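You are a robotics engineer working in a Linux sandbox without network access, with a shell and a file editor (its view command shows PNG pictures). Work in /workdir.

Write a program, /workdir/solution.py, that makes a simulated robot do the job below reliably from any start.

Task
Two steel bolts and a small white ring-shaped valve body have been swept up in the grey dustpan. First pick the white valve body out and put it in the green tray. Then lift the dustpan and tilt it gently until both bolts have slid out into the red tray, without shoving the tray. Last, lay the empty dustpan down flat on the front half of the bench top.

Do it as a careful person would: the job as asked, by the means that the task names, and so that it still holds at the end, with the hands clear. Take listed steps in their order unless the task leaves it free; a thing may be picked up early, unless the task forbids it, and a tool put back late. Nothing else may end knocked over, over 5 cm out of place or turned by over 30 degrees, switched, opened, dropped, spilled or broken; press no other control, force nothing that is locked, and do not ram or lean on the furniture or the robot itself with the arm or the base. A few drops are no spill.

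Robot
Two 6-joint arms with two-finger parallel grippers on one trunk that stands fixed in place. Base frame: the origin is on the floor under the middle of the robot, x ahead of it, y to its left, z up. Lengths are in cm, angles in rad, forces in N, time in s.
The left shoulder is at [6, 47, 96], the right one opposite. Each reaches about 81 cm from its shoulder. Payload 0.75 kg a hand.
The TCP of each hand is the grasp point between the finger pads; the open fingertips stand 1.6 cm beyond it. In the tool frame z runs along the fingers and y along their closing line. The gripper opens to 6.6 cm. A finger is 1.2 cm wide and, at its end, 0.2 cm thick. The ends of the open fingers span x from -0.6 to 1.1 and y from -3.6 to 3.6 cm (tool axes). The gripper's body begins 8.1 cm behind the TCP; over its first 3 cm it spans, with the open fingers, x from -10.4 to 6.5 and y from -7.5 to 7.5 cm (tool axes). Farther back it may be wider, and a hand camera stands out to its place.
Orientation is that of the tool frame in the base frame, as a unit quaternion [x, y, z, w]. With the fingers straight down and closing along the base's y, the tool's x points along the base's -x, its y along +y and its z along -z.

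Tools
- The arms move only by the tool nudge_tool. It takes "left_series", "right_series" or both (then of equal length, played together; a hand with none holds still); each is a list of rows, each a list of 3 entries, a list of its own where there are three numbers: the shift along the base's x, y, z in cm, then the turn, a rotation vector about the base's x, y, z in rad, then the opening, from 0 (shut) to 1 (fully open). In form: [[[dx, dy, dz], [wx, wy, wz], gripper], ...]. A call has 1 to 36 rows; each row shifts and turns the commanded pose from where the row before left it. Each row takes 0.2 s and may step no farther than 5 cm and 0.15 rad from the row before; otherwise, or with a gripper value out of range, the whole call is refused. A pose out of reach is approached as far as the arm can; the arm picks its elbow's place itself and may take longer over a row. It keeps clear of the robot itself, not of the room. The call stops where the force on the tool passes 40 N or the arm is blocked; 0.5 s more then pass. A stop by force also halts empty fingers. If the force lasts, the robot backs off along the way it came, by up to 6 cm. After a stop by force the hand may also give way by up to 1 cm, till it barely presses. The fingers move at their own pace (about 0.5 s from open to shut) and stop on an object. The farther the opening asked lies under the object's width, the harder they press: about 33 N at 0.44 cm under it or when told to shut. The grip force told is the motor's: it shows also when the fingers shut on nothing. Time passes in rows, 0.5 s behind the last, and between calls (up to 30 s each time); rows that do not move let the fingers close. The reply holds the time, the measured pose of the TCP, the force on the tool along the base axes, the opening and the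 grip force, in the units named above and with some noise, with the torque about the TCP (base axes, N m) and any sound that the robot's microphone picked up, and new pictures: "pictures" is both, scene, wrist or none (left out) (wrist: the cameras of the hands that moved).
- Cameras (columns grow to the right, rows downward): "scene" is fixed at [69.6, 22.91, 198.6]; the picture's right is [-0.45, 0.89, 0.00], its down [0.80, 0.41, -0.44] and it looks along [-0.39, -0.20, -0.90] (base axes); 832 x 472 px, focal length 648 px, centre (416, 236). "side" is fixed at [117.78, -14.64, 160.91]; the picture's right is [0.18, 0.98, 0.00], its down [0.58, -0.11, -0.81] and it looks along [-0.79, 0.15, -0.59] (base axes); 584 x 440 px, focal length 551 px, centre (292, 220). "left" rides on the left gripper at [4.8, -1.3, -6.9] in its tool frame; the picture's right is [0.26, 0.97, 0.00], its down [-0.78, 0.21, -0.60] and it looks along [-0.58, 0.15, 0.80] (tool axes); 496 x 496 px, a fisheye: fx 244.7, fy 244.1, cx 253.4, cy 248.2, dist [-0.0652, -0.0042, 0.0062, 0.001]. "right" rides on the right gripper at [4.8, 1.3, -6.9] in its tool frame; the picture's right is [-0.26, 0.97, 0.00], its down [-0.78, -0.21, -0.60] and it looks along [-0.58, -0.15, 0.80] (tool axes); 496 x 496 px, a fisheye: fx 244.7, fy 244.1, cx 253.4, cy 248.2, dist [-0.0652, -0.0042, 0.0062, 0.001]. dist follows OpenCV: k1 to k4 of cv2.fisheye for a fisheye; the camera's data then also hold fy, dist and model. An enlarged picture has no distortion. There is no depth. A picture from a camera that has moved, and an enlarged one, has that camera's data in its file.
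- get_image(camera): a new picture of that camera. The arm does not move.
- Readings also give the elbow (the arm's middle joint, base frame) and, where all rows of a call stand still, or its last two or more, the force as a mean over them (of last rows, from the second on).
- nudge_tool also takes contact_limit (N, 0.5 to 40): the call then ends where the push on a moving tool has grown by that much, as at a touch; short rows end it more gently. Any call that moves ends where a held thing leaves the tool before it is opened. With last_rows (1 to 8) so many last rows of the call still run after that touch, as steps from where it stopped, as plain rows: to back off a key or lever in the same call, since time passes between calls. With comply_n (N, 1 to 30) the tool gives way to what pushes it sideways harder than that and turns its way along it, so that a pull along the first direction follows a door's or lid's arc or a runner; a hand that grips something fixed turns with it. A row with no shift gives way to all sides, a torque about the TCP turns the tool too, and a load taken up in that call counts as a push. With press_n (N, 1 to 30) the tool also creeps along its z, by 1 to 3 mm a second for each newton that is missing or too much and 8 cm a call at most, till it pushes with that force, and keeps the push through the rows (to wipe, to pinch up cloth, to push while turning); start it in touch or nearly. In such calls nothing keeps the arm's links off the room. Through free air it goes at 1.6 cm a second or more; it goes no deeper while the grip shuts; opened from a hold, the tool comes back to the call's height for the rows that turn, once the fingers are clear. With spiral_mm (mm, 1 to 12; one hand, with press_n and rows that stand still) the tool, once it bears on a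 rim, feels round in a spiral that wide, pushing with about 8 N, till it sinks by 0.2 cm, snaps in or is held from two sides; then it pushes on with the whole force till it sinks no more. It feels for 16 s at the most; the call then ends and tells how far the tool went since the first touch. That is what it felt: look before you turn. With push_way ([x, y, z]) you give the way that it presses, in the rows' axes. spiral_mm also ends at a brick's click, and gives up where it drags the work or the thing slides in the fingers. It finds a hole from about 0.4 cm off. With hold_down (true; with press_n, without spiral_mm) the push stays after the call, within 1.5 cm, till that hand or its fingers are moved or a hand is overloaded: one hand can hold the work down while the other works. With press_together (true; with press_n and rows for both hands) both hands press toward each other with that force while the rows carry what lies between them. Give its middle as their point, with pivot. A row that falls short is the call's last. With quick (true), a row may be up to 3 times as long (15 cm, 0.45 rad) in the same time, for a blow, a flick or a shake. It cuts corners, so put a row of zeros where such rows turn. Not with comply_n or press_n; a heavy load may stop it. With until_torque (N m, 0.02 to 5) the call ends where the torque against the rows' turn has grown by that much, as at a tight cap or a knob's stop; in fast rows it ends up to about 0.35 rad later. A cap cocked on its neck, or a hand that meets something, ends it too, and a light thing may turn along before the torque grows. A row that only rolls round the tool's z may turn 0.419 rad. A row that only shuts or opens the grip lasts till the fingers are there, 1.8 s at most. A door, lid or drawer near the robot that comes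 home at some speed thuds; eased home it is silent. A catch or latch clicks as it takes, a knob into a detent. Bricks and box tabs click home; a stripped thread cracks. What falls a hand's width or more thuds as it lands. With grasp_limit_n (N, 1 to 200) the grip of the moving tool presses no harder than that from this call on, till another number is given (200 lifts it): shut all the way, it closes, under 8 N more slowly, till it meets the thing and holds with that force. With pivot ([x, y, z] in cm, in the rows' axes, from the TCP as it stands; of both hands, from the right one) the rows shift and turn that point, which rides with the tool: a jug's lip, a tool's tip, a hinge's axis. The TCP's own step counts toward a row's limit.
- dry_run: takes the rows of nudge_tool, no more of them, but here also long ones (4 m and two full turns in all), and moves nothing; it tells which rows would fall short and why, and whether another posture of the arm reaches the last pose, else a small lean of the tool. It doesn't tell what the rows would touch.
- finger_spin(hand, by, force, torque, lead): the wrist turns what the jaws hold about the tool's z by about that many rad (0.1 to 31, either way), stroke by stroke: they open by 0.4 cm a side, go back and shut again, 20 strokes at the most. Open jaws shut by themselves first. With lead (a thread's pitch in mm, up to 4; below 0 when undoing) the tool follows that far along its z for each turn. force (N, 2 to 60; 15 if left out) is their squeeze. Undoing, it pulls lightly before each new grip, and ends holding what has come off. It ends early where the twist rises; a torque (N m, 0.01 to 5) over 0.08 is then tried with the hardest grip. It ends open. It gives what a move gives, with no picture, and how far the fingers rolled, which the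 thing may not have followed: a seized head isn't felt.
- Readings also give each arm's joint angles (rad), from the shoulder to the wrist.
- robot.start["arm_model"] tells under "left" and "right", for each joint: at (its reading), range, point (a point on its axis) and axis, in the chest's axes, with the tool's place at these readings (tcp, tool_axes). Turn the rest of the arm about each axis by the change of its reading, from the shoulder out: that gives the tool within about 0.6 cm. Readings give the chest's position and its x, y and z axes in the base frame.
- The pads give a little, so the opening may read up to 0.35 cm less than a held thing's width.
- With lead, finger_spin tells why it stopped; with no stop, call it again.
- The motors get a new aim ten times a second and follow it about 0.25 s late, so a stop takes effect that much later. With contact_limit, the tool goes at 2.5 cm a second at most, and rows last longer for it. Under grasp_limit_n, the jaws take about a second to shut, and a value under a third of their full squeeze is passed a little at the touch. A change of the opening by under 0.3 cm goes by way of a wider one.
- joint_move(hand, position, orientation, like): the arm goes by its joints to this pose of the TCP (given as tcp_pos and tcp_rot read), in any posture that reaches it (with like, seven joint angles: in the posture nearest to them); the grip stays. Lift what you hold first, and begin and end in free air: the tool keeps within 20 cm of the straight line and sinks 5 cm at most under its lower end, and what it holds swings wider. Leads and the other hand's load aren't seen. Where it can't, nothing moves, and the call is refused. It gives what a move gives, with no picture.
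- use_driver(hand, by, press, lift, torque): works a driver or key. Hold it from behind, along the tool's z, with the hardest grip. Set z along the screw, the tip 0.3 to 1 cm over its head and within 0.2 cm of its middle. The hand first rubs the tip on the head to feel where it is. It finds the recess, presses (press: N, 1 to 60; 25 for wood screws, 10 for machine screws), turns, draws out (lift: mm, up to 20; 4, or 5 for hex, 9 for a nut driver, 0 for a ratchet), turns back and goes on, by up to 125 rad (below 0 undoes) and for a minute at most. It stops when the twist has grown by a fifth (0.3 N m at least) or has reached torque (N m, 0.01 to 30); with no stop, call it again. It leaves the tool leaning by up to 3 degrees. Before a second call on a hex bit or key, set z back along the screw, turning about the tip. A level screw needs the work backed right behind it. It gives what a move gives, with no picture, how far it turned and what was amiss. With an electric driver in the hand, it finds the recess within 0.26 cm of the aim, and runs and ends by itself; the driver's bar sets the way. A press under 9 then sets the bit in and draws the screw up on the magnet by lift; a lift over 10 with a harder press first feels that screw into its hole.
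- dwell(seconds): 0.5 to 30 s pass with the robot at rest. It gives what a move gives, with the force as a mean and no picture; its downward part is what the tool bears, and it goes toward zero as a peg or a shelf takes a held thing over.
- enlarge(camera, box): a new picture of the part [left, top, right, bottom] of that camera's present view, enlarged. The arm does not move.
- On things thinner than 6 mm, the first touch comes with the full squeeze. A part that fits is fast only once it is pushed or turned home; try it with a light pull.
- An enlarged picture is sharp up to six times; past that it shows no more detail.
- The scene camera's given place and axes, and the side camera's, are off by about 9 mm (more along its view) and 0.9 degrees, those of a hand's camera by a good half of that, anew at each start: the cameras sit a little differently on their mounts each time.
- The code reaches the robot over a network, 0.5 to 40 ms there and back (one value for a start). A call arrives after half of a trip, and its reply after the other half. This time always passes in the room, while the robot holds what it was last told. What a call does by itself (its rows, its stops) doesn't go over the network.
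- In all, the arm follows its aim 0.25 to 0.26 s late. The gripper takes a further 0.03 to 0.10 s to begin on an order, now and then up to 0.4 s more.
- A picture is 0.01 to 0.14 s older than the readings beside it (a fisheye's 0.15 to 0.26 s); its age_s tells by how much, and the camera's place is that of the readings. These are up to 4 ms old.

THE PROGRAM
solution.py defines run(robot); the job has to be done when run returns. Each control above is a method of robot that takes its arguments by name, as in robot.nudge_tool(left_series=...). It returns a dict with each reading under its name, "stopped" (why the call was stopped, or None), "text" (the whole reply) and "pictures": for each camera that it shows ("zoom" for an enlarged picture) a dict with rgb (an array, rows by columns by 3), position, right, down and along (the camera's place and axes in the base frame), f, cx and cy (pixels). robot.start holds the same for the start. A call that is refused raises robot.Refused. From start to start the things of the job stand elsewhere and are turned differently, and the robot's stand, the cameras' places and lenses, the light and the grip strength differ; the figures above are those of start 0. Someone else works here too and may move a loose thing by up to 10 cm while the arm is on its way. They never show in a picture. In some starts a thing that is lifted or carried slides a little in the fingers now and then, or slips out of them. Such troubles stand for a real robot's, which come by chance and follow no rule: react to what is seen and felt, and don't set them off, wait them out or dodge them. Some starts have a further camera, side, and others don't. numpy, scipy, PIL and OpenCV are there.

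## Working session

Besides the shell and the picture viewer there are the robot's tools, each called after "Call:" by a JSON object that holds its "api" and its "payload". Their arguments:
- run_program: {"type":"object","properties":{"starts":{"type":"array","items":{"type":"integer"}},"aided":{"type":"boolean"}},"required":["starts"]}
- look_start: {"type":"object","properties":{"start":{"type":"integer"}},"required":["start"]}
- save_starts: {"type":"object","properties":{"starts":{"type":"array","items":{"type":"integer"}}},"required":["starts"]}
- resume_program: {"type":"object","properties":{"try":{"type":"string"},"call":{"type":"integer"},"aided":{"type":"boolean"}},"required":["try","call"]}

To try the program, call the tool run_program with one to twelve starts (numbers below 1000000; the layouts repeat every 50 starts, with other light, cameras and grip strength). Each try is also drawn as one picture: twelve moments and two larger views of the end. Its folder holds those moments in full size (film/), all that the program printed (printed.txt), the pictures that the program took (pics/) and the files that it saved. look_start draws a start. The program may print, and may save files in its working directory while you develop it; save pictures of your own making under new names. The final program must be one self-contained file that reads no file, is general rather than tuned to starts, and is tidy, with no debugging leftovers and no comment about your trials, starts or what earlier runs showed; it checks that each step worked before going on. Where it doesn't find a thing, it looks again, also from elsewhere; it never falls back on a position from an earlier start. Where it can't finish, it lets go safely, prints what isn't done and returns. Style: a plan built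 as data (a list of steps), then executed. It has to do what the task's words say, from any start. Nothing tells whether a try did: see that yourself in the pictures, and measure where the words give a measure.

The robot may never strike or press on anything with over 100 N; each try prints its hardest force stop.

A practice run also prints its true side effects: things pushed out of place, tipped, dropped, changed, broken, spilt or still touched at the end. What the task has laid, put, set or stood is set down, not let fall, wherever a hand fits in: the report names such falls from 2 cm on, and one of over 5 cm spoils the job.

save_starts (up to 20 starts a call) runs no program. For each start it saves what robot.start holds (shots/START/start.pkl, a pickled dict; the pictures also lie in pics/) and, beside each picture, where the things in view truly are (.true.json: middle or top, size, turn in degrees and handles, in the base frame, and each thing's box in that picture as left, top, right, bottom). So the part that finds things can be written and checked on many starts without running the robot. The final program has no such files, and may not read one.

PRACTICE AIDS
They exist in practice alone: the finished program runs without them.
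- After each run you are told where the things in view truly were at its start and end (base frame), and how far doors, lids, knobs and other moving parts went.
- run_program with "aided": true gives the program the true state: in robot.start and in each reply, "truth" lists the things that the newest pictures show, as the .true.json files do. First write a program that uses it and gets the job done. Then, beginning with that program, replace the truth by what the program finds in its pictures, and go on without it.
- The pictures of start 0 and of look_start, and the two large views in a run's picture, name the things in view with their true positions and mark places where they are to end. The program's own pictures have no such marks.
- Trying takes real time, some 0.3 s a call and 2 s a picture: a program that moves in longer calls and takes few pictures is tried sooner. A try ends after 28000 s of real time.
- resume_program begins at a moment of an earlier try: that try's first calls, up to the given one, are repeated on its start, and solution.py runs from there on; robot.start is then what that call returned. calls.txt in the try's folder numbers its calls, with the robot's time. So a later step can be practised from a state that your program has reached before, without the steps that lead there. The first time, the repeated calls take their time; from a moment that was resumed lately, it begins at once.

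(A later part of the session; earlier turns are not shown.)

Call:
{"api": "run_program", "payload": {"starts": [2,21,18,19,22,37], "aided": true}}

```text
start 2: the program ran to its end; ended at 188 s after 89 calls; force stops 0; side effects: none; picture: runs/015_start2/film.png
truly, at the start (base frame, cm): valve body middle [47.7, 12.0, 89.5], turned -90.0 degrees; passed tray middle [53.6, 43.3, 90.0], turned -95.0 degrees; dustpan middle [43.9, 4.0, 91.2], turned 0.0 degrees; scrap tray middle [50.7, -20.3, 90.2], turned -95.0 degrees; bolt middle [47.7, 7.0, 89.2], turned -90.0 degrees; bolt middle [47.7, 1.0, 89.2], turned -90.0 degrees; bench top top [55.0, 20.0, 88.0], turned -90.0 degrees
truly, at the end (base frame, cm): valve body middle [53.5, 43.6, 89.4], turned -151.0 degrees; passed tray middle [53.6, 43.3, 90.0], turned -95.0 degrees; dustpan middle [43.9, 3.1, 91.2], turned 0.0 degrees; scrap tray middle [50.7, -20.4, 90.2], turned -95.0 degrees; bolt middle [45.2, -23.6, 88.9], turned -42.0 degrees; bolt middle [51.4, -24.3, 89.1], turned -137.0 degrees; bench top top [55.0, 20.0, 88.0], turned -90.0 degrees
truly, parts that move: kitchen scale tare button slides from 0 (shut) to 2 (open) mm: -0 at the start, -0 to -0 on the way, -0 at the end; seal test button slides from 0 (shut) to 4 (open) mm: -0 at the start, -0 to -0 on the way, -0 at the end; right press button slides from 0 (shut) to 4 (open) mm: -0 at the start, -0 to -0 on the way, -0 at the end; left press button slides from 0 (shut) to 4 (open) mm: -0 at the start, -0 to -0 on the way, -0 at the end

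start 21: the program ran to its end; ended at 185 s after 86 calls; force stops 0; side effects: none; picture: runs/015_start21/film.png
truly, at the start (base frame, cm): valve body middle [52.7, 12.0, 89.5], turned -90.0 degrees; passed tray middle [48.5, 41.2, 90.0], turned 145.0 degrees; dustpan middle [48.9, 4.0, 91.2], turned 0.0 degrees; scrap tray middle [61.5, -24.3, 90.2], turned 174.0 degrees; bolt middle [52.7, 7.0, 89.2], turned -90.0 degrees; bolt middle [52.7, 1.0, 89.2], turned -90.0 degrees; bench top top [60.0, 20.0, 88.0], turned -90.0 degrees
truly, at the end (base frame, cm): valve body middle [47.4, 41.3, 89.4], turned -122.0 degrees; passed tray middle [47.9, 41.5, 90.0], turned 145.0 degrees; dustpan middle [48.9, 1.2, 91.2], turned 0.0 degrees; scrap tray middle [61.9, -24.5, 90.2], turned 176.0 degrees; bolt middle [66.0, -29.8, 89.0], turned -79.0 degrees; bolt middle [63.9, -30.5, 89.1], turned -51.0 degrees; bench top top [60.0, 20.0, 88.0], turned -90.0 degrees
truly, parts that move: kitchen scale tare button slides from 0 (shut) to 2 (open) mm: -0 at the start, -0 to -0 on the way, -0 at the end; seal test button slides from 0 (shut) to 4 (open) mm: -0 at the start, -0 to -0 on the way, -0 at the end; sealing pad slides from 0 (shut) to 4 (open) mm: -0 at the start, -0 to -0 on the way, -0 at the end; pressure plate slides from 0 (shut) to 52 (open) mm: 0 at the start, 0 to 0 on the way, 0 at the end

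start 18: the program ran to its end; ended at 346 s after 188 calls; force stops 0; side effects: none; picture: runs/015_start18/film.png
truly, at the start (base frame, cm): valve body middle [47.7, 2.0, 89.5], turned -90.0 degrees; passed tray middle [46.1, 21.0, 90.0], turned 9.0 degrees; dustpan middle [43.9, -6.0, 91.2], turned 0.0 degrees; scrap tray middle [42.4, -41.9, 90.2], turned 111.0 degrees; bolt middle [47.7, -3.0, 89.2], turned -90.0 degrees; bolt middle [47.7, -9.0, 89.2], turned -90.0 degrees; bench top top [55.0, 10.0, 88.0], turned -90.0 degrees
truly, at the end (base frame, cm): valve body middle [45.7, 20.8, 89.4], turned -77.0 degrees; passed tray middle [46.1, 21.0, 90.0], turned 9.0 degrees; dustpan middle [44.1, -6.5, 91.2], turned -1.0 degrees; scrap tray middle [42.4, -41.9, 90.2], turned 111.0 degrees; bolt middle [47.8, -3.6, 89.2], turned -91.0 degrees; bolt middle [47.7, -9.6, 89.2], turned -91.0 degrees; bench top top [55.0, 10.0, 88.0], turned -90.0 degrees
truly, parts that move: kitchen scale tare button slides from 0 (shut) to 2 (open) mm: -0 at the start, -0 to -0 on the way, -0 at the end; seal test button slides from 0 (shut) to 4 (open) mm: -0 at the start, -0 to -0 on the way, -0 at the end; sealing screw turns from 0 (shut) to 1980 (open) degrees: 0 at the start, 0 to 0 on the way, 0 at the end; pressure plate slides from 0 (shut) to 52 (open) mm: 0 at the start, 0 to 0 on the way, 0 at the end; sealing pad slides from 0 (shut) to 4 (open) mm: -0 at the start, -0 to -0 on the way, -0 at the end; right press button slides from 0 (shut) to 4 (open) mm: -0 at the start, -0 to -0 on the way, -0 at the end

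start 19: the program ran to its end; ended at 207 s after 99 calls; force stops 0; side effects: none; picture: runs/015_start19/film.png
truly, at the start (base frame, cm): valve body middle [52.7, 2.0, 89.5], turned -90.0 degrees; passed tray middle [51.1, 20.4, 90.0], turned 102.0 degrees; dustpan middle [48.9, -6.0, 91.2], turned 0.0 degrees; scrap tray middle [50.2, -43.5, 90.2], turned -115.0 degrees; bolt middle [52.7, -3.0, 89.2], turned -90.0 degrees; bolt middle [52.7, -9.0, 89.2], turned -90.0 degrees; bench top top [60.0, 10.0, 88.0], turned -90.0 degrees
truly, at the end (base frame, cm): valve body middle [51.3, 20.4, 89.4], turned 13.0 degrees; passed tray middle [51.1, 20.4, 90.0], turned 102.0 degrees; dustpan middle [49.6, -7.8, 91.2], turned -1.0 degrees; scrap tray middle [50.2, -43.6, 90.2], turned -115.0 degrees; bolt middle [52.0, -48.0, 89.1], turned -120.0 degrees; bolt middle [55.9, -46.4, 89.2], turned 88.0 degrees; bench top top [60.0, 10.0, 88.0], turned -90.0 degrees
truly, parts that move: kitchen scale tare button slides from 0 (shut) to 2 (open) mm: -0 at the start, -0 to -0 on the way, -0 at the end; seal test button slides from 0 (shut) to 4 (open) mm: -0 at the start, -0 to -0 on the way, -0 at the end; sealing pad slides from 0 (shut) to 4 (open) mm: -0 at the start, -0 to -0 on the way, -0 at the end; pressure plate slides from 0 (shut) to 52 (open) mm: 0 at the start, 0 to 0 on the way, 0 at the end; sealing screw turns from 0 (shut) to 1980 (open) degrees: 0 at the start, 0 to 0 on the way, 0 at the end

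start 22: the program ran to its end; ended at 199 s after 96 calls; force stops 0; side effects: none; picture: runs/015_start22/film.png
truly, at the start (base frame, cm): valve body middle [47.7, 2.0, 89.5], turned -90.0 degrees; passed tray middle [41.0, 18.6, 90.0], turned -161.0 degrees; dustpan middle [43.9, -6.0, 91.2], turned 0.0 degrees; scrap tray middle [46.5, -52.3, 90.2], turned 30.0 degrees; bolt middle [47.7, -3.0, 89.2], turned -90.0 degrees; bolt middle [47.7, -9.0, 89.2], turned -90.0 degrees; bench top top [55.0, 10.0, 88.0], turned -90.0 degrees
truly, at the end (base frame, cm): valve body middle [41.1, 18.6, 89.4], turned -80.0 degrees; passed tray middle [41.0, 18.6, 90.0], turned -161.0 degrees; dustpan middle [43.9, -8.2, 91.2], turned 0.0 degrees; scrap tray middle [46.5, -53.1, 90.2], turned 31.0 degrees; bolt middle [43.9, -57.9, 88.8], turned -79.0 degrees; bolt middle [46.9, -57.4, 88.8], turned 89.0 degrees; bench top top [55.0, 10.0, 88.0], turned -90.0 degrees
truly, parts that move: kitchen scale tare button slides from 0 (shut) to 2 (open) mm: -0 at the start, -0 to -0 on the way, -0 at the end; seal test button slides from 0 (shut) to 4 (open) mm: -0 at the start, -0 to -0 on the way, -0 at the end; sealing screw turns from 0 (shut) to 1980 (open) degrees: 0 at the start, 0 to 0 on the way, 0 at the end

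start 37: the program ran to its end; ended at 219 s after 105 calls; force stops 0; side effects: none; picture: runs/015_start37/film.png
truly, at the start (base frame, cm): valve body middle [47.7, 2.0, 89.5], turned -90.0 degrees; passed tray middle [41.7, 18.9, 90.0], turned -111.0 degrees; dustpan middle [43.9, -6.0, 91.2], turned 0.0 degrees; scrap tray middle [47.9, -42.9, 90.2], turned -86.0 degrees; bolt middle [47.7, -3.0, 89.2], turned -90.0 degrees; bolt middle [47.7, -9.0, 89.2], turned -90.0 degrees; bench top top [55.0, 10.0, 88.0], turned -90.0 degrees
truly, at the end (base frame, cm): valve body middle [42.0, 18.8, 89.4], turned -19.0 degrees; passed tray middle [41.7, 18.9, 90.0], turned -111.0 degrees; dustpan middle [43.9, -8.3, 91.2], turned 0.0 degrees; scrap tray middle [47.8, -44.1, 90.2], turned -82.0 degrees; bolt middle [48.9, -46.8, 88.9], turned -122.0 degrees; bolt middle [41.0, -45.9, 88.9], turned -105.0 degrees; bench top top [55.0, 10.0, 88.0], turned -90.0 degrees
truly, parts that move: kitchen scale tare button slides from 0 (shut) to 2 (open) mm: -0 at the start, -0 to -0 on the way, -0 at the end; seal test button slides from 0 (shut) to 4 (open) mm: -0 at the start, -0 to -0 on the way, -0 at the end
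```

```bash
cd /workdir && python3 sm.py runs/015_* ; cat sm.py; cat mk.sh; wc -l src/*.py
```

```text
015_start18 Lpan 0.89 valve 0.86 green 0.86 Rpan 0.67 zoom 0.83 missz -0.9/0.8 F29 tray [8.4] skew ['18', '18', '18', '18'] ['cpu 97']
          find_tray ('red', None)
          find_tray ('red', None)
          find_tray ('green', None)
          find_tray ('green', None)
          find_tray ('red', None)
          find_tray ('red', None)
          find_tray ('red', None)
          find_tray ('red', None)
     Could not pour both bolts into the red tray: the red tray is out of sight
          find_tray ('red', None)
          find_tray ('red', None)
     Could not let go: the red tray is out of sight
          find_tray ('red', None)
          find_tray ('red', None)
          find_tray ('red', None)
          find_tray ('red', None)
     Could not pour both bolts into the red tray: the red tray is out of sight
          find_tray ('red', None)
          find_tray ('red', None)
     Could not let go: the red tray is out of sight
          find_tray ('red', None)
          find_tray ('red', None)
          find_tray ('red', None)
          find_tray ('red', None)
     Could not pour both bolts into the red tray: the red tray is out of sight
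          find_tray ('red', None)
          find_tray ('red', None)
     Could not let go: the red tray is out of sight
          find_tray ('red', None)
          find_tray ('red', None)
          find_tray ('red', None)
          find_tray ('red', None)
     Could not pour both bolts into the red tray: the red tray is out of sight
          find_tray ('red', None)
          find_tray ('red', None)
     Could not let go: the red tray is out of sight
     Not done: pour both bolts into the red tray; lay the dustpan flat on the bench; confirm that the parts lie in their trays
015_start19 Lpan 0.84 valve 0.88 green 0.79 Rpan 0.74 zoom 0.84 missz -1.0/1.3 F33 tray [6.5, 6.2, 7.9] skew ['12'] ['cpu 59']
015_start2 Lpan 0.86 valve 0.91 green 0.99 Rpan 0.74 zoom 0.87 missz -1.0/1.2 F33 tray [7.8, 7.6, 7.7] skew ['12'] ['cpu 55']
015_start21 Lpan 0.80 valve 0.84 green 0.83 Rpan 0.70 zoom 0.80 missz -0.7/1.3 F27 tray [6.8, 7.0, 9.2] skew ['12'] ['cpu 54']
015_start22 Lpan 0.86 valve 0.85 green 0.86 Rpan 0.70 zoom 0.84 missz -2.7/2.5 F38 tray [7.0, 7.0, 8.2] skew ['12'] ['cpu 57']
       #9 t20 nudge l [ 6.69 -5.77 -7.27] -> [ 48.48   5.49 103.01] F [-11.   9.  -2.] w 6.61  ('left hand out of reach, approached as far as the arm can', 'row 8 (row 8: the 
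015_start37 Lpan 0.85 valve 0.93 green 0.87 Rpan 0.69 zoom 0.87 missz -2.8/2.4 F32 tray [6.7, 6.7, 7.8] skew ['24'] ['cpu 60']
# one-line summaries of dev runs
import sys,re,glob,numpy as np
for run in sys.argv[1:]:
    t=open(run+'/printed.txt').read(); sec={}
    for m in re.finditer(r'== (\w+)\n(.*?)(?=\n?== |\Z)',t,re.S): sec.setdefault(m[1],[]).append(m[2])
    sh=lambda n,s:[float(x) for x in re.findall(r'fit %s .* share ([\d.]+)'%n,s)]
    mn=lambda l:'%.2f'%min(l) if l else '-'
    hand=lambda h,n:[float(x) for x in re.findall(r'get_image %s.*\n\s+fit %s .* share ([\d.]+)'%(h,n),t)]
    zoom=[float(x) for x in re.findall(r'enlarge scene.*\n\s+fit PAN .* share ([\d.]+)',t)]
    miss=np.array([[float(v) for v in x.split()] for x in re.findall(r'miss \[(.*?)\]',t)]) if 'miss' in t else np.zeros((1,3))
    F=[np.linalg.norm([float(v) for v in x.split()]) for x in re.findall(r' F \[(.*?)\]',t)]
    print(run.split('/')[-1],'Lpan',mn(hand('left','PAN')),'valve',mn(sh('VALVE',t)),'green',mn(sh('GREEN',t)),'Rpan',mn(hand('right','PAN')),'zoom',mn(zoom),'missz %.1f/%.1f'%(miss[:,2].min(),miss[:,2].max()),'F%.0f'%max(F),'tray',[round(float(x),1) for x in re.findall(r'things_in_tray ([\d.]+)',t)],'skew',re.findall(r'handle_grip (\d+)',t),re.findall(r'cpu \d+',t))
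    for l in t.splitlines():
        if re.search('Could not|Not done|Error|reach|None',l): print('    ',l[:170])
cd /workdir; cat src/[a-z]_*.py > clean.py; if [ "$1" = final ]; then cp clean.py solution.py; else cat clean.py devwrap.py > solution.py; fi; python3 -c "import solution" && wc -l clean.py
   97 src/a_geom.py
  117 src/b_shapes.py
  179 src/c_view.py
  117 src/d_sight.py
  185 src/e_arm.py
   86 src/f_plans.py
  270 src/g_job.py
 1051 total
```

```bash
cd /workdir && cat src/a_geom.py src/b_shapes.py src/c_view.py src/d_sight.py
```

```text
"""Take the valve body out of the dustpan, pour the bolts into the red tray, lay the pan down.

Things are found by fitting their known outlines to the edges in a picture. The scene
camera gives their places and follows the carried pan; the hand cameras guide the grasps.
Lengths are in cm, angles in rad, poses are 4x4 matrices in the base frame.
"""
import itertools
from collections import namedtuple
from functools import partial

import cv2
import numpy as np
from scipy import ndimage
from scipy.spatial import ConvexHull
from scipy.spatial.transform import Rotation

DEG = np.pi / 180
X, Y, Z = np.eye(3)
EITHER = ORIGIN = np.zeros(3)


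# ---------------------------------------------------------------- geometry

def turn(vector):
    return Rotation.from_rotvec(vector).as_matrix()


def turn_vector(matrix):
    return Rotation.from_matrix(matrix).as_rotvec()


def pose(position=(0, 0, 0), rotation=np.eye(3)):
    result = np.eye(4)
    result[:3, :3], result[:3, 3] = rotation, position
    return result


def place(frame, points):
    """Points given in a frame, in the frame's parent."""
    return np.asarray(points, float) @ frame[:3, :3].T + frame[:3, 3]


def within(frame, points):
    """Points given in a frame's parent, in the frame."""
    return (np.asarray(points, float) - frame[:3, 3]) @ frame[:3, :3]


def shifted(frame, shift):
    return pose(frame[:3, 3] + shift, frame[:3, :3])


def at_height(frame, height):
    return shifted(frame, (height - frame[2, 3]) * Z)


def anchored(rotation, point, at):
    """The pose with this rotation that puts its own `point` at `at`."""
    return pose(np.asarray(at) - rotation @ point, rotation)


def between(first, last, share, pivot=ORIGIN):
    """The pose part of the way from first to last, with the pivot on a straight line."""
    rotation = turn(share * turn_vector(last[:3, :3] @ first[:3, :3].T)) @ first[:3, :3]
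    return anchored(rotation, pivot, (1 - share) * place(first, pivot) + share * place(last, pivot))


def apart(first, last):
    """Distance and angle between two poses."""
    return (np.linalg.norm(last[:3, 3] - first[:3, 3]),
            np.linalg.norm(turn_vector(last[:3, :3] @ first[:3, :3].T)))


def heading(frame):
    return np.arctan2(frame[1, 0], frame[0, 0])


def tilt(frame):
    return np.arccos(np.clip(frame[2, 2], -1, 1))


def laid_flat(frame, height):
    return at_height(pose(frame[:3, 3], turn(heading(frame) * Z)), height)


def unit(vectors):
    return vectors / (np.linalg.norm(vectors, axis=-1, keepdims=True) + 1e-12)


def box(xs, ys, zs):
    return np.array(list(itertools.product(xs, ys, zs)), float)


def ring(radius, height, count):
    angles = np.arange(count) * 2 * np.pi / count
    return np.c_[radius * np.cos(angles), radius * np.sin(angles), np.full(count, height)]


# ---------------------------------------------------------------- shapes of the things

class Shape:
    """Points along the edges that a thing shows in a picture.

    A line is (start, end, way to its lighter side, normal, normal) and shows to an eye
    that both normals face. solids are convex, given by their corners, and hide lines.
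    With a colour the edges are sought in that tint, otherwise in the lightness.
    """

    def __init__(self, lines, solids=(), colour=None, contrast=0.012):
        self.colour, self.contrast = colour, contrast
        self.solids = [np.unique(ConvexHull(corners).equations.round(6), axis=0) for corners in solids]
        rows = []
        for a, b, *sides in np.array(lines, float):
            count = max(1, round(np.linalg.norm(b - a) / 0.15))
            rows += [(a + (b - a) * (k + 0.5) / count, unit(b - a), *sides) for k in range(count)]
        self.samples = np.array(rows)

    def seen_from(self, eye):
        """Place, direction and lighter side of the edge points that show from there."""
        facing = ((eye - self.samples[:, :1]) * self.samples[:, 3:]).sum(2) > 0
        samples = self.samples[facing.all(1)]
        rays = unit(eye - samples[:, 0])
        shown = np.ones(len(samples), bool)
        for faces in self.solids:
            slope = rays @ faces[:, :3].T + 1e-9
            cross = -(samples[:, 0] @ faces[:, :3].T + faces[:, 3] + 0.02) / slope
            enter = np.where(slope < 0, cross, 0).max(1).clip(0)
            shown &= np.where(slope > 0, cross, np.inf).min(1) <= enter
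        return samples[shown].transpose(1, 0, 2)[:3]


def line(start, end, light=EITHER, face=Z):
    """A line on a face with this normal."""
    return start, end, light, face, face


def outline(corners, lighter=False):
    """The lines that may form the outline of a convex solid, which may be known to be lighter."""
    hull = ConvexHull(corners)
    return [(*corners[np.delete(face, k)], -(one + other) if lighter else EITHER, one, -other)
            for face, one, neighbours in zip(hull.simplices, hull.equations[:, :3], hull.neighbors)
            for k, other in enumerate(hull.equations[neighbours, :3]) if one @ other < 0.99999]


def both_sides(parts):
    """These lines or solids, and their mirror images in the plane y = 0."""
    return [np.array(part, float) * (1, side, 1) for part in parts for side in (1, -1)]


BENCH_Z = 88.0
BENCH_FRONT = np.array([38, 0, BENCH_Z])  # about the middle of what both arms reach

# The pan's frame lies under the middle of its back wall, with x toward the lip.
PAN_LENGTH, PAN_HALF, PAN_WALL, PAN_FLOOR, LIP_START = 21.67, 12.3, 4.78, 0.4, 17.09
LIP = np.array([PAN_LENGTH, 0, 0])
PAN_BOX = box((0, PAN_LENGTH), (-PAN_HALF, PAN_HALF), (0, PAN_WALL))
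HANDLE = np.array([(x, width * c, height + thickness * s) for c, s, _ in ring(1, 0, 12)
                   for x, height, width, thickness in [(0.4, 4.13, 0.92, 0.78), (-3.0, 4.53, 1.15, 0.92),
                                                       (-6.2, 4.86, 1.18, 1.06), (-9.0, 5.07, 1.13, 1.12),
                                                       (-11.9, 5.23, 1.0, 0.68), (-12.6, 5.27, 0.1, 0.08)]])
HANDLE_GRIP = np.array([-6.5, 0, 4.9])

# A finger in the tool frame, with y from its pad: four corners at the tip and four at the root.
FINGER = np.vstack([box((-0.1, 0.95), (-0.1, 0.45), [1.7]), box((-2.0, 2.2), (0, 3.5), [-5])])

VALVE_RADIUS, VALVE_BORE, VALVE_HEIGHT = 1.32, 0.85, 2.3
TRAY_SIZES = {"red": (18.6, 13.3, 4.5), "green": (17.3, 12.6, 4.0)}
TRAY_FLOOR = 0.3
CELL = 0.2  # spacing of the grids on which floors are searched


def pan_shape():
    inner = PAN_HALF - 0.3
    rim = [(0.3, PAN_WALL), (5.13, PAN_WALL), (20.8, 0.28)]
    lines = [line((LIP_START, 0, 0.5), (LIP_START, inner, 0.5), -X),
             line((PAN_LENGTH, 0, 0.04), (PAN_LENGTH, inner, 0.04), X),
             line((0.25, 0, PAN_WALL), (0.25, inner, PAN_WALL), -X),
             line((-0.05, 0, PAN_WALL), (-0.05, inner, PAN_WALL), X + Z, -X),
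             line((0, 0, 0), (0, inner, 0), face=-X),
             line((0, PAN_HALF, 0), (20.8, PAN_HALF, 0), face=Y),
             line((0, PAN_HALF, 0), (0, PAN_HALF, PAN_WALL), face=-X)]
    for (x0, z0), (x1, z1) in zip(rim, rim[1:]):
        lines += [line((x0, inner, z0), (x1, inner, z1), Y), line((x0, PAN_HALF, z0), (x1, PAN_HALF, z1), Z - Y, Y)]
    for side in (-1, 1):
        rib, teeth = 9.03 + 0.25 * side, np.arange(2, 9) * 1.254 + 0.15 * side
        lines.append(line((2.65, rib, PAN_FLOOR), (11.05, rib, PAN_FLOOR), side * Y))
        lines += [line((0.5, y, PAN_WALL), (1.3, y, PAN_WALL), -side * Y) for y in teeth]
    side_wall = [(x, y, z) for x, top in rim for y in (12.05, 12.15) for z in (0, top)]
    back_wall = box((0.1, 0.2), (-inner, inner), (0, PAN_WALL))
    return Shape(outline(HANDLE) + both_sides(lines), [HANDLE, back_wall, *both_sides([side_wall])])


def valve_shape():
    """The white ring of the valve body's upper end, about the body's middle."""
    lines = []
    for radius, light in ((VALVE_BORE, 1), (VALVE_RADIUS, -1)):
        corners = ring(radius, VALVE_HEIGHT / 2, 28)
        lines += [line(a, b, (a + b) * (light, light, 0)) for a, b in zip(corners, np.roll(corners, 1, 0))]
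    return Shape(lines)


def fingers_shape():
    """The ends of the open fingers in the tool frame, as the hand's camera sees them."""
    return Shape(both_sides([line((-0.03, 3.28, 1.6), (0.86, 3.28, 1.6), Z, X),
                             line((-0.03, 3.28, 1.6), (-1.12, 3.57, -1.4), -X, X),
                             line((0.86, 3.65, 1.6), (1.42, 4.67, -1.0), X + Y, X)]), contrast=0.03)


def tray_box(colour):
    length, width, height = TRAY_SIZES[colour]
    return box((-length / 2, length / 2), (-width / 2, width / 2), (0, height))


PAN, VALVE, FINGERS = pan_shape(), valve_shape(), fingers_shape()
TRAYS = {colour: Shape(outline(tray_box(colour), lighter=True), colour=colour, contrast=0.03) for colour in TRAY_SIZES}
# ---------------------------------------------------------------- pictures

class View:
    """A picture with its camera; `correction` moves the camera from its given pose."""

    def __init__(self, picture, correction=np.eye(4)):
        self.rgb = np.asarray(picture["rgb"], np.float32)
        axes = np.array([picture["right"], picture["down"], picture["along"]]).T
        self.frame = correction @ pose(picture["position"], axes)
        self.eye = self.frame[:3, 3]
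        self.focal = np.array([picture["f"], picture.get("fy", picture["f"])])
        self.centre = np.array([picture["cx"], picture["cy"]])
        self.fisheye = picture["dist"] if picture.get("model") == "fisheye" else None
        self.size = np.array(self.rgb.shape[1::-1])
        self.hidden = np.zeros(self.rgb.shape[:2], bool)

    def radius(self, angle):
        """How far from the picture's centre, in focal lengths, a ray at this angle shows."""
        return np.tan(angle) if self.fisheye is None else angle * np.polyval([*self.fisheye[::-1], 1], angle ** 2)

    def pixels(self, points):
        local = within(self.frame, points)
        aside = np.hypot(local[..., :1], local[..., 1:2]) + 1e-12
        return local[..., :2] / aside * self.radius(np.arctan2(aside, local[..., 2:])) * self.focal + self.centre

    def point(self, pixels, height):
        """Where the rays of these pixels reach that height."""
        flat, table = (pixels - self.centre) / self.focal, np.linspace(0, 1.4, 300)
        angle = np.interp(np.linalg.norm(flat, axis=-1, keepdims=True), self.radius(table), table)
        rays = np.tan(angle) * unit(flat) @ self.frame[:3, :2].T + self.frame[:3, 2]
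        return self.eye + rays * (height - self.eye[2]) / rays[..., 2:]

    def sample(self, image, points):
        """The image's values at a grid of points in the room."""
        grid = self.pixels(points).astype(np.float32)
        return cv2.remap(image, grid, None, cv2.INTER_LINEAR, borderMode=cv2.BORDER_REPLICATE)

    def covered(self, points):
        """Mask of the pixels covered by the convex solid with these corners."""
        mask = np.zeros(self.rgb.shape[:2], np.uint8)
        return cv2.fillConvexPoly(mask, cv2.convexHull(self.pixels(points).round().astype(np.int32)), 1) > 0

    def lightness(self):
        return np.log(self.rgb.max(2) + 20)

    def tint(self, colour):
        """How far red or green stands out over the other two channels."""
        own = {"red": 0, "green": 1}[colour]
        lead = self.rgb[..., own] - np.delete(self.rgb, own, 2).max(2)
        return (lead / (self.rgb.max(2) + 30)).clip(0)


def grid(xs, ys, height):
    """Points of a level grid: x along the rows' index, y along the columns'."""
    return np.stack(np.broadcast_arrays(xs[:, None], ys[None, :], height), -1)


class Edges:
    """Fits a shape to the edges in a view."""

    WAYS = 16

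    def __init__(self, view, shape):
        self.view, self.shape = view, shape
        image = view.tint(shape.colour).clip(0, 0.3) if shape.colour else view.lightness()
        smooth = cv2.GaussianBlur(image, (0, 0), 1.0)
        self.slopes = [cv2.Sobel(smooth, cv2.CV_32F, *axis) / 8 for axis in ((1, 0), (0, 1))]
        self.weakest = max(shape.contrast, 3.0 * float(np.percentile(np.hypot(*self.slopes), 40)))
        scaled = [(slope * 4000).astype(np.int16) for slope in self.slopes]
        edge = cv2.Canny(*scaled, 2800 * self.weakest, 5600 * self.weakest, L2gradient=True) > 0
        way = np.arctan2(self.slopes[1], self.slopes[0])
        signed = np.array([
            cv2.distanceTransform(np.uint8(~edge | (np.cos(way - angle) < 0.92)), cv2.DIST_L2, 3)
            for angle in np.arange(self.WAYS) * 2 * np.pi / self.WAYS])
        half = self.WAYS // 2
        self.distance = np.concatenate([signed, np.minimum(signed[:half], signed[half:])])
        self.distance[:, view.hidden] = np.inf

    def spread_out(self, frame):
        """The edge points that show with the shape in this pose, evenly spaced in the picture."""
        samples = self.shape.seen_from(within(frame, self.view.eye))
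        (pixels,), (normals,) = self.project(samples, frame[None, :3, :3], frame[None, :3, 3])
        _, kept = np.unique(np.c_[pixels // 6, normals.round()], axis=0, return_index=True)
        return samples[:, np.sort(kept)[::1 + len(kept) // 600]]

    def project(self, samples, rotations, positions):
        """Pixels and normals (toward the lighter side) of edge points, for many poses."""
        points, along, light = (part @ rotations.transpose(0, 2, 1) for part in samples)
        points = points + positions[:, None]
        pixels = self.view.pixels(points)
        tangent = unit(self.view.pixels(points + 0.01 * along) - pixels)
        side = np.where((np.cross(points - self.view.eye, along) * light).sum(-1) < 0, -1, 1)
        return pixels, np.stack([-tangent[..., 1], tangent[..., 0]], -1) * side[..., None]

    def gaps(self, samples, rotations, positions):
        """Pixels from each edge point to the nearest picture edge that runs the same way."""
        pixels, normals = self.project(samples, rotations, positions)
        way = np.rint(np.arctan2(normals[..., 1], normals[..., 0]) * self.WAYS / (2 * np.pi)).astype(int)
        layer = np.where(samples[2].any(1), way % self.WAYS, self.WAYS + way % (self.WAYS // 2))
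        whole = np.rint(pixels).astype(int)
        inside = whole.clip(0, self.view.size - 1)
        return np.where((whole == inside).all(-1), self.distance[layer, inside[..., 1], inside[..., 0]], np.inf)

    def fit(self, guess, spread, pivot=ORIGIN, tries=1500):
        """Pose of the shape near the guess, and the share of its edges found there.

        spread is how far the guess may be off: three shifts and three turns about the
        shape's point `pivot`, along the base's axes.
        """
        spread, hinge = np.asarray(spread, float), place(guess, pivot)

        def poses(steps):
            rotations = turn(steps[:, 3:] * spread[3:]) @ guess[:3, :3]
            return rotations, hinge + steps[:, :3] * spread[:3] - rotations @ pivot

        def single(step):
            rotations, positions = poses(step[None])
            return pose(positions[0], rotations[0])

        results = []
        for step in self.search(self.spread_out(guess), poses, tries):
            for reach in (5, 3, 2, 2):
                samples = self.spread_out(single(step))
                step = self.polish(samples, poses, step, reach)
            gaps = self.gaps(samples, *poses(step[None]))[0]
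            share = (gaps < 1.5).sum() / max(np.isfinite(gaps).sum(), 0.7 * len(gaps))
            results.append((share - 0.002 * step @ step, share, single(step)))
        _, share, best = max(results, key=lambda result: result[0])
        return best, share

    def rates(self, samples, poses, step):
        """Pixels and normals of the edge points, and how fast each part of the step moves them that way."""
        pixels, normals = self.project(samples, *poses(step + np.vstack([np.zeros(6), 0.01 * np.eye(6)])))
        return pixels[0], normals[0], ((pixels[1:] - pixels[0]) * normals[0]).sum(-1).T / 0.01

    def search(self, samples, poses, tries):
        """A few different promising steps from the guess, by random search that narrows down."""
        random = np.random.default_rng(0)
        *_, rate = self.rates(samples, poses, np.zeros(6))
        stiffness, free = rate.T @ rate / len(rate), rate.any(0)
        telling = np.cumsum(1 + (rate @ np.linalg.inv(stiffness + np.eye(6)) * rate).sum(1))
        samples = samples[:, np.searchsorted(telling, np.linspace(0, telling[-1], 100))]
        steps = np.vstack([np.zeros(6), random.normal(size=(tries, 6)) * free])
        widest = np.clip(np.sqrt(stiffness.max()) / 2, 4, 20)
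        for reach, keep in zip(np.geomspace(widest, 3, 8), (40, 30, 24, 18, 12, 8, 5, 3)):
            rotations, positions = poses(steps)
            gaps = self.gaps(samples, rotations, positions)
            cost = np.where(np.isfinite(gaps), np.minimum(gaps / reach, 1), 0.6).mean(1) + 0.003 * (steps ** 2).sum(1)
            order = np.argsort(cost)[:300]
            spots, _ = self.project(samples[:, ::8], rotations[order], positions[order])
            kept = []
            while len(order) and len(kept) < keep:
                kept.append(steps[order[0]])
                other = np.linalg.norm(spots - spots[0], axis=-1).mean(1) > 0.7 * reach
                order, spots = order[other], spots[other]
            scatter = np.linalg.inv(stiffness / (0.3 * reach) ** 2 + 4 * np.eye(6))
            jitter = random.multivariate_normal(np.zeros(6), scatter, tries // 4) * free
            steps = np.vstack([kept, np.resize(kept, jitter.shape) + jitter])
        return kept

    def polish(self, samples, poses, step, reach):
        """One least-squares step that draws the edge points onto the picture's edges nearby."""
        pixels, normal, rate = self.rates(samples, poses, step)
        offsets = np.arange(-reach, reach + 0.1, 0.25)
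        probe = pixels[:, None] + offsets[:, None] * normal[:, None]
        across = sum(ndimage.map_coordinates(slope, [probe[..., 1], probe[..., 0]], order=1) * normal[:, [axis]]
                     for axis, slope in enumerate(self.slopes))
        across = ndimage.gaussian_filter1d(np.where(samples[2].any(1)[:, None], across, abs(across)), 2)
        peak = (across * np.exp(-0.5 * (offsets / reach) ** 2)
                * (across >= ndimage.maximum_filter1d(across, 3, mode="constant", cval=np.inf)))
        found = peak.max(1) > 0.6 * self.weakest
        miss, rate = offsets[peak.argmax(1)][found], rate[found]
        change = np.zeros(6)
        for _ in range(5):
            weight = 0.5 / (1 + ((miss - rate @ change) / (0.4 * reach)) ** 2)
            change = np.linalg.solve(rate.T * weight @ rate + np.eye(6), rate.T * weight @ miss - step)
        return step + change


# ---------------------------------------------------------------- finding the things

class Setback(Exception):
    """A check has failed."""


def expect(condition, complaint):
    if not condition:
        raise Setback(complaint)


def leeway(level, height=0, tip=0, yaw=0):
    """How far a guessed pose may be off: shifts in cm, turns in degrees."""
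    return np.array([level, level, height, tip * DEG, tip * DEG, yaw * DEG])


READING_ERROR = leeway(2.2, 1.2, 3, 3)  # how far a hand may truly be from where it is read


def doubt(view):
    return 0 if view.fisheye is None else READING_ERROR


class SceneCamera:
    def __init__(self, robot):
        self.robot = robot
        self.correction = pose()

    def wide(self):
        return View(self.robot.get_image(camera="scene")["pictures"]["scene"], self.correction)

    def zoom(self, points, margin):
        """An enlarged view of these points and so many cm around them."""
        whole = View(self.robot.start["pictures"]["scene"], self.correction)
        pixels = whole.pixels(np.reshape(points, (-1, 1, 3)) + ring(margin, 0, 12)).reshape(-1, 2)
        corners = *pixels.min(0).clip(0, whole.size - 80), *pixels.max(0).clip(80, whole.size)
        reply = self.robot.enlarge(camera="scene", box=[int(value) for value in corners])
        return View(reply["pictures"]["zoom"], self.correction)


def pan_travel(first, last):
    """How far the pan's corners lie apart in two poses, at the most."""
    return np.linalg.norm(place(last, PAN_BOX) - place(first, PAN_BOX), axis=1).max()


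def lies_flat(pan):
    return tilt(pan) < 2.5 * DEG and place(pan, LIP / 2)[2] < BENCH_Z + 0.8


def find_pan(view):
    """Rough pose of the pan anywhere on the bench before the robot, or None."""
    spread = np.array([10, 14, 0, 0, 0, 0.25]) + doubt(view)
    pan, share = Edges(view, PAN).fit(pose(BENCH_FRONT), spread, LIP / 2, tries=20000)
    return pan if share > 0.4 else None


def find_valve(spot, reach, view):
    """Pose of the valve body within about that reach of a spot, or None."""
    guess = at_height(pose(spot), BENCH_Z + PAN_FLOOR + VALVE_HEIGHT / 2)
    valve, share = Edges(view, VALVE).fit(guess, leeway(reach / 2) + doubt(view), tries=12000)
    return laid_flat(valve, guess[2, 3]) if share > 0.65 else None


def find_tray(colour, last, view):
    """Pose of the tray, or None. Near its last pose it is found even if mostly hidden."""
    tint, corners = view.tint(colour), tray_box(colour)
    labels, _ = ndimage.label(tint > 0.15)
    guesses = [] if last is None else [(last, leeway(0.2, yaw=1)), (last, leeway(5, yaw=12))]
    for label in np.argsort(-np.bincount(labels.ravel())[1:])[:3] + 1:
        spots = view.point(np.argwhere(labels == label)[:, ::-1], BENCH_Z + corners[:, 2].mean())
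        middle, sides, angle = cv2.minAreaRect(spots[:, :2].astype(np.float32))
        if min(sides) > 11.5 and 15 < max(sides) < 28:
            yaw = (angle + 90 * (sides[1] > sides[0])) * DEG
            guesses.append((pose((*middle, BENCH_Z), turn(yaw * Z)), leeway(1, yaw=5)))
    edges = Edges(view, TRAYS[colour])
    for guess, spread in guesses:
        tray, share = edges.fit(guess, spread + doubt(view))
        inside = labels[view.covered(place(tray, corners * (1.06, 1.08, 1))) & (labels > 0)]
        if share > (0.2 if guess is last else 0.6) and len(inside) > 0.97 * np.isin(labels, np.unique(inside)).sum():
            return tray
    return None


def floor_spots(view, frame, corners, margin):
    """A grid of points just over the floor of an open box, and which of them its walls leave in sight."""
    low, high, rim = corners[0, :2] + margin, corners[-1, :2] - margin, corners[-1, 2]
    spots, eye = grid(*map(np.arange, low, high, (CELL, CELL)), 1.0), within(frame, view.eye)
    at_rim = (spots + (eye - spots) * (rim - 1) / (eye[2] - 1))[..., :2]
    return spots, ((low < at_rim) & (at_rim < high)).all(-1)


def things_in_tray(view, colour, tray):
    """Area in cm2 that things of another colour cover on the tray's floor."""
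    spots, in_sight = floor_spots(view, tray, tray_box(colour), 0.6)
    tint = view.sample(view.tint(colour), place(tray, spots))
    return ndimage.binary_opening(in_sight & (tint < 0.5 * np.median(tint))).sum() * CELL ** 2


def things_in_pan(view, pan):
    """Points, in the pan's frame, of the bright things that lie on its floor or its lip."""
    spots, in_sight = floor_spots(view, pan, PAN_BOX, (2.0, 1.2))
    light = ndimage.gaussian_filter(view.sample(view.lightness(), place(pan, spots)), 1)
    plain = in_sight & (spots[..., 0] < LIP_START - 1.2)
    over_shade = light - ndimage.minimum_filter(np.where(plain, light, np.inf), round(1.8 / CELL))
    contrast = np.where(plain, over_shade, ndimage.white_tophat(light, round(2.6 / CELL)))
    labels, _ = ndimage.label(in_sight & (contrast > 0.28) & (light > np.median(light)))
    return spots[(labels > 0) & (np.bincount(labels.ravel())[labels] * CELL ** 2 > 0.6)]


def clutter_beyond(view, pan):
    """Points on the bench, around the front of the resting pan, that dark or coloured things cover."""
    spots = place(pan, grid(np.arange(0, PAN_LENGTH + 4, 0.5), np.arange(-27, 27, 0.5), 1.0))
    darkest = view.sample(view.rgb.min(2), spots)
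    outside = view.sample(np.uint8(view.covered(place(pan, PAN.samples[:, 0]))), spots) == 0
    return spots[ndimage.binary_opening(outside & (darkest < 0.5 * np.percentile(darkest, 80)))]
```

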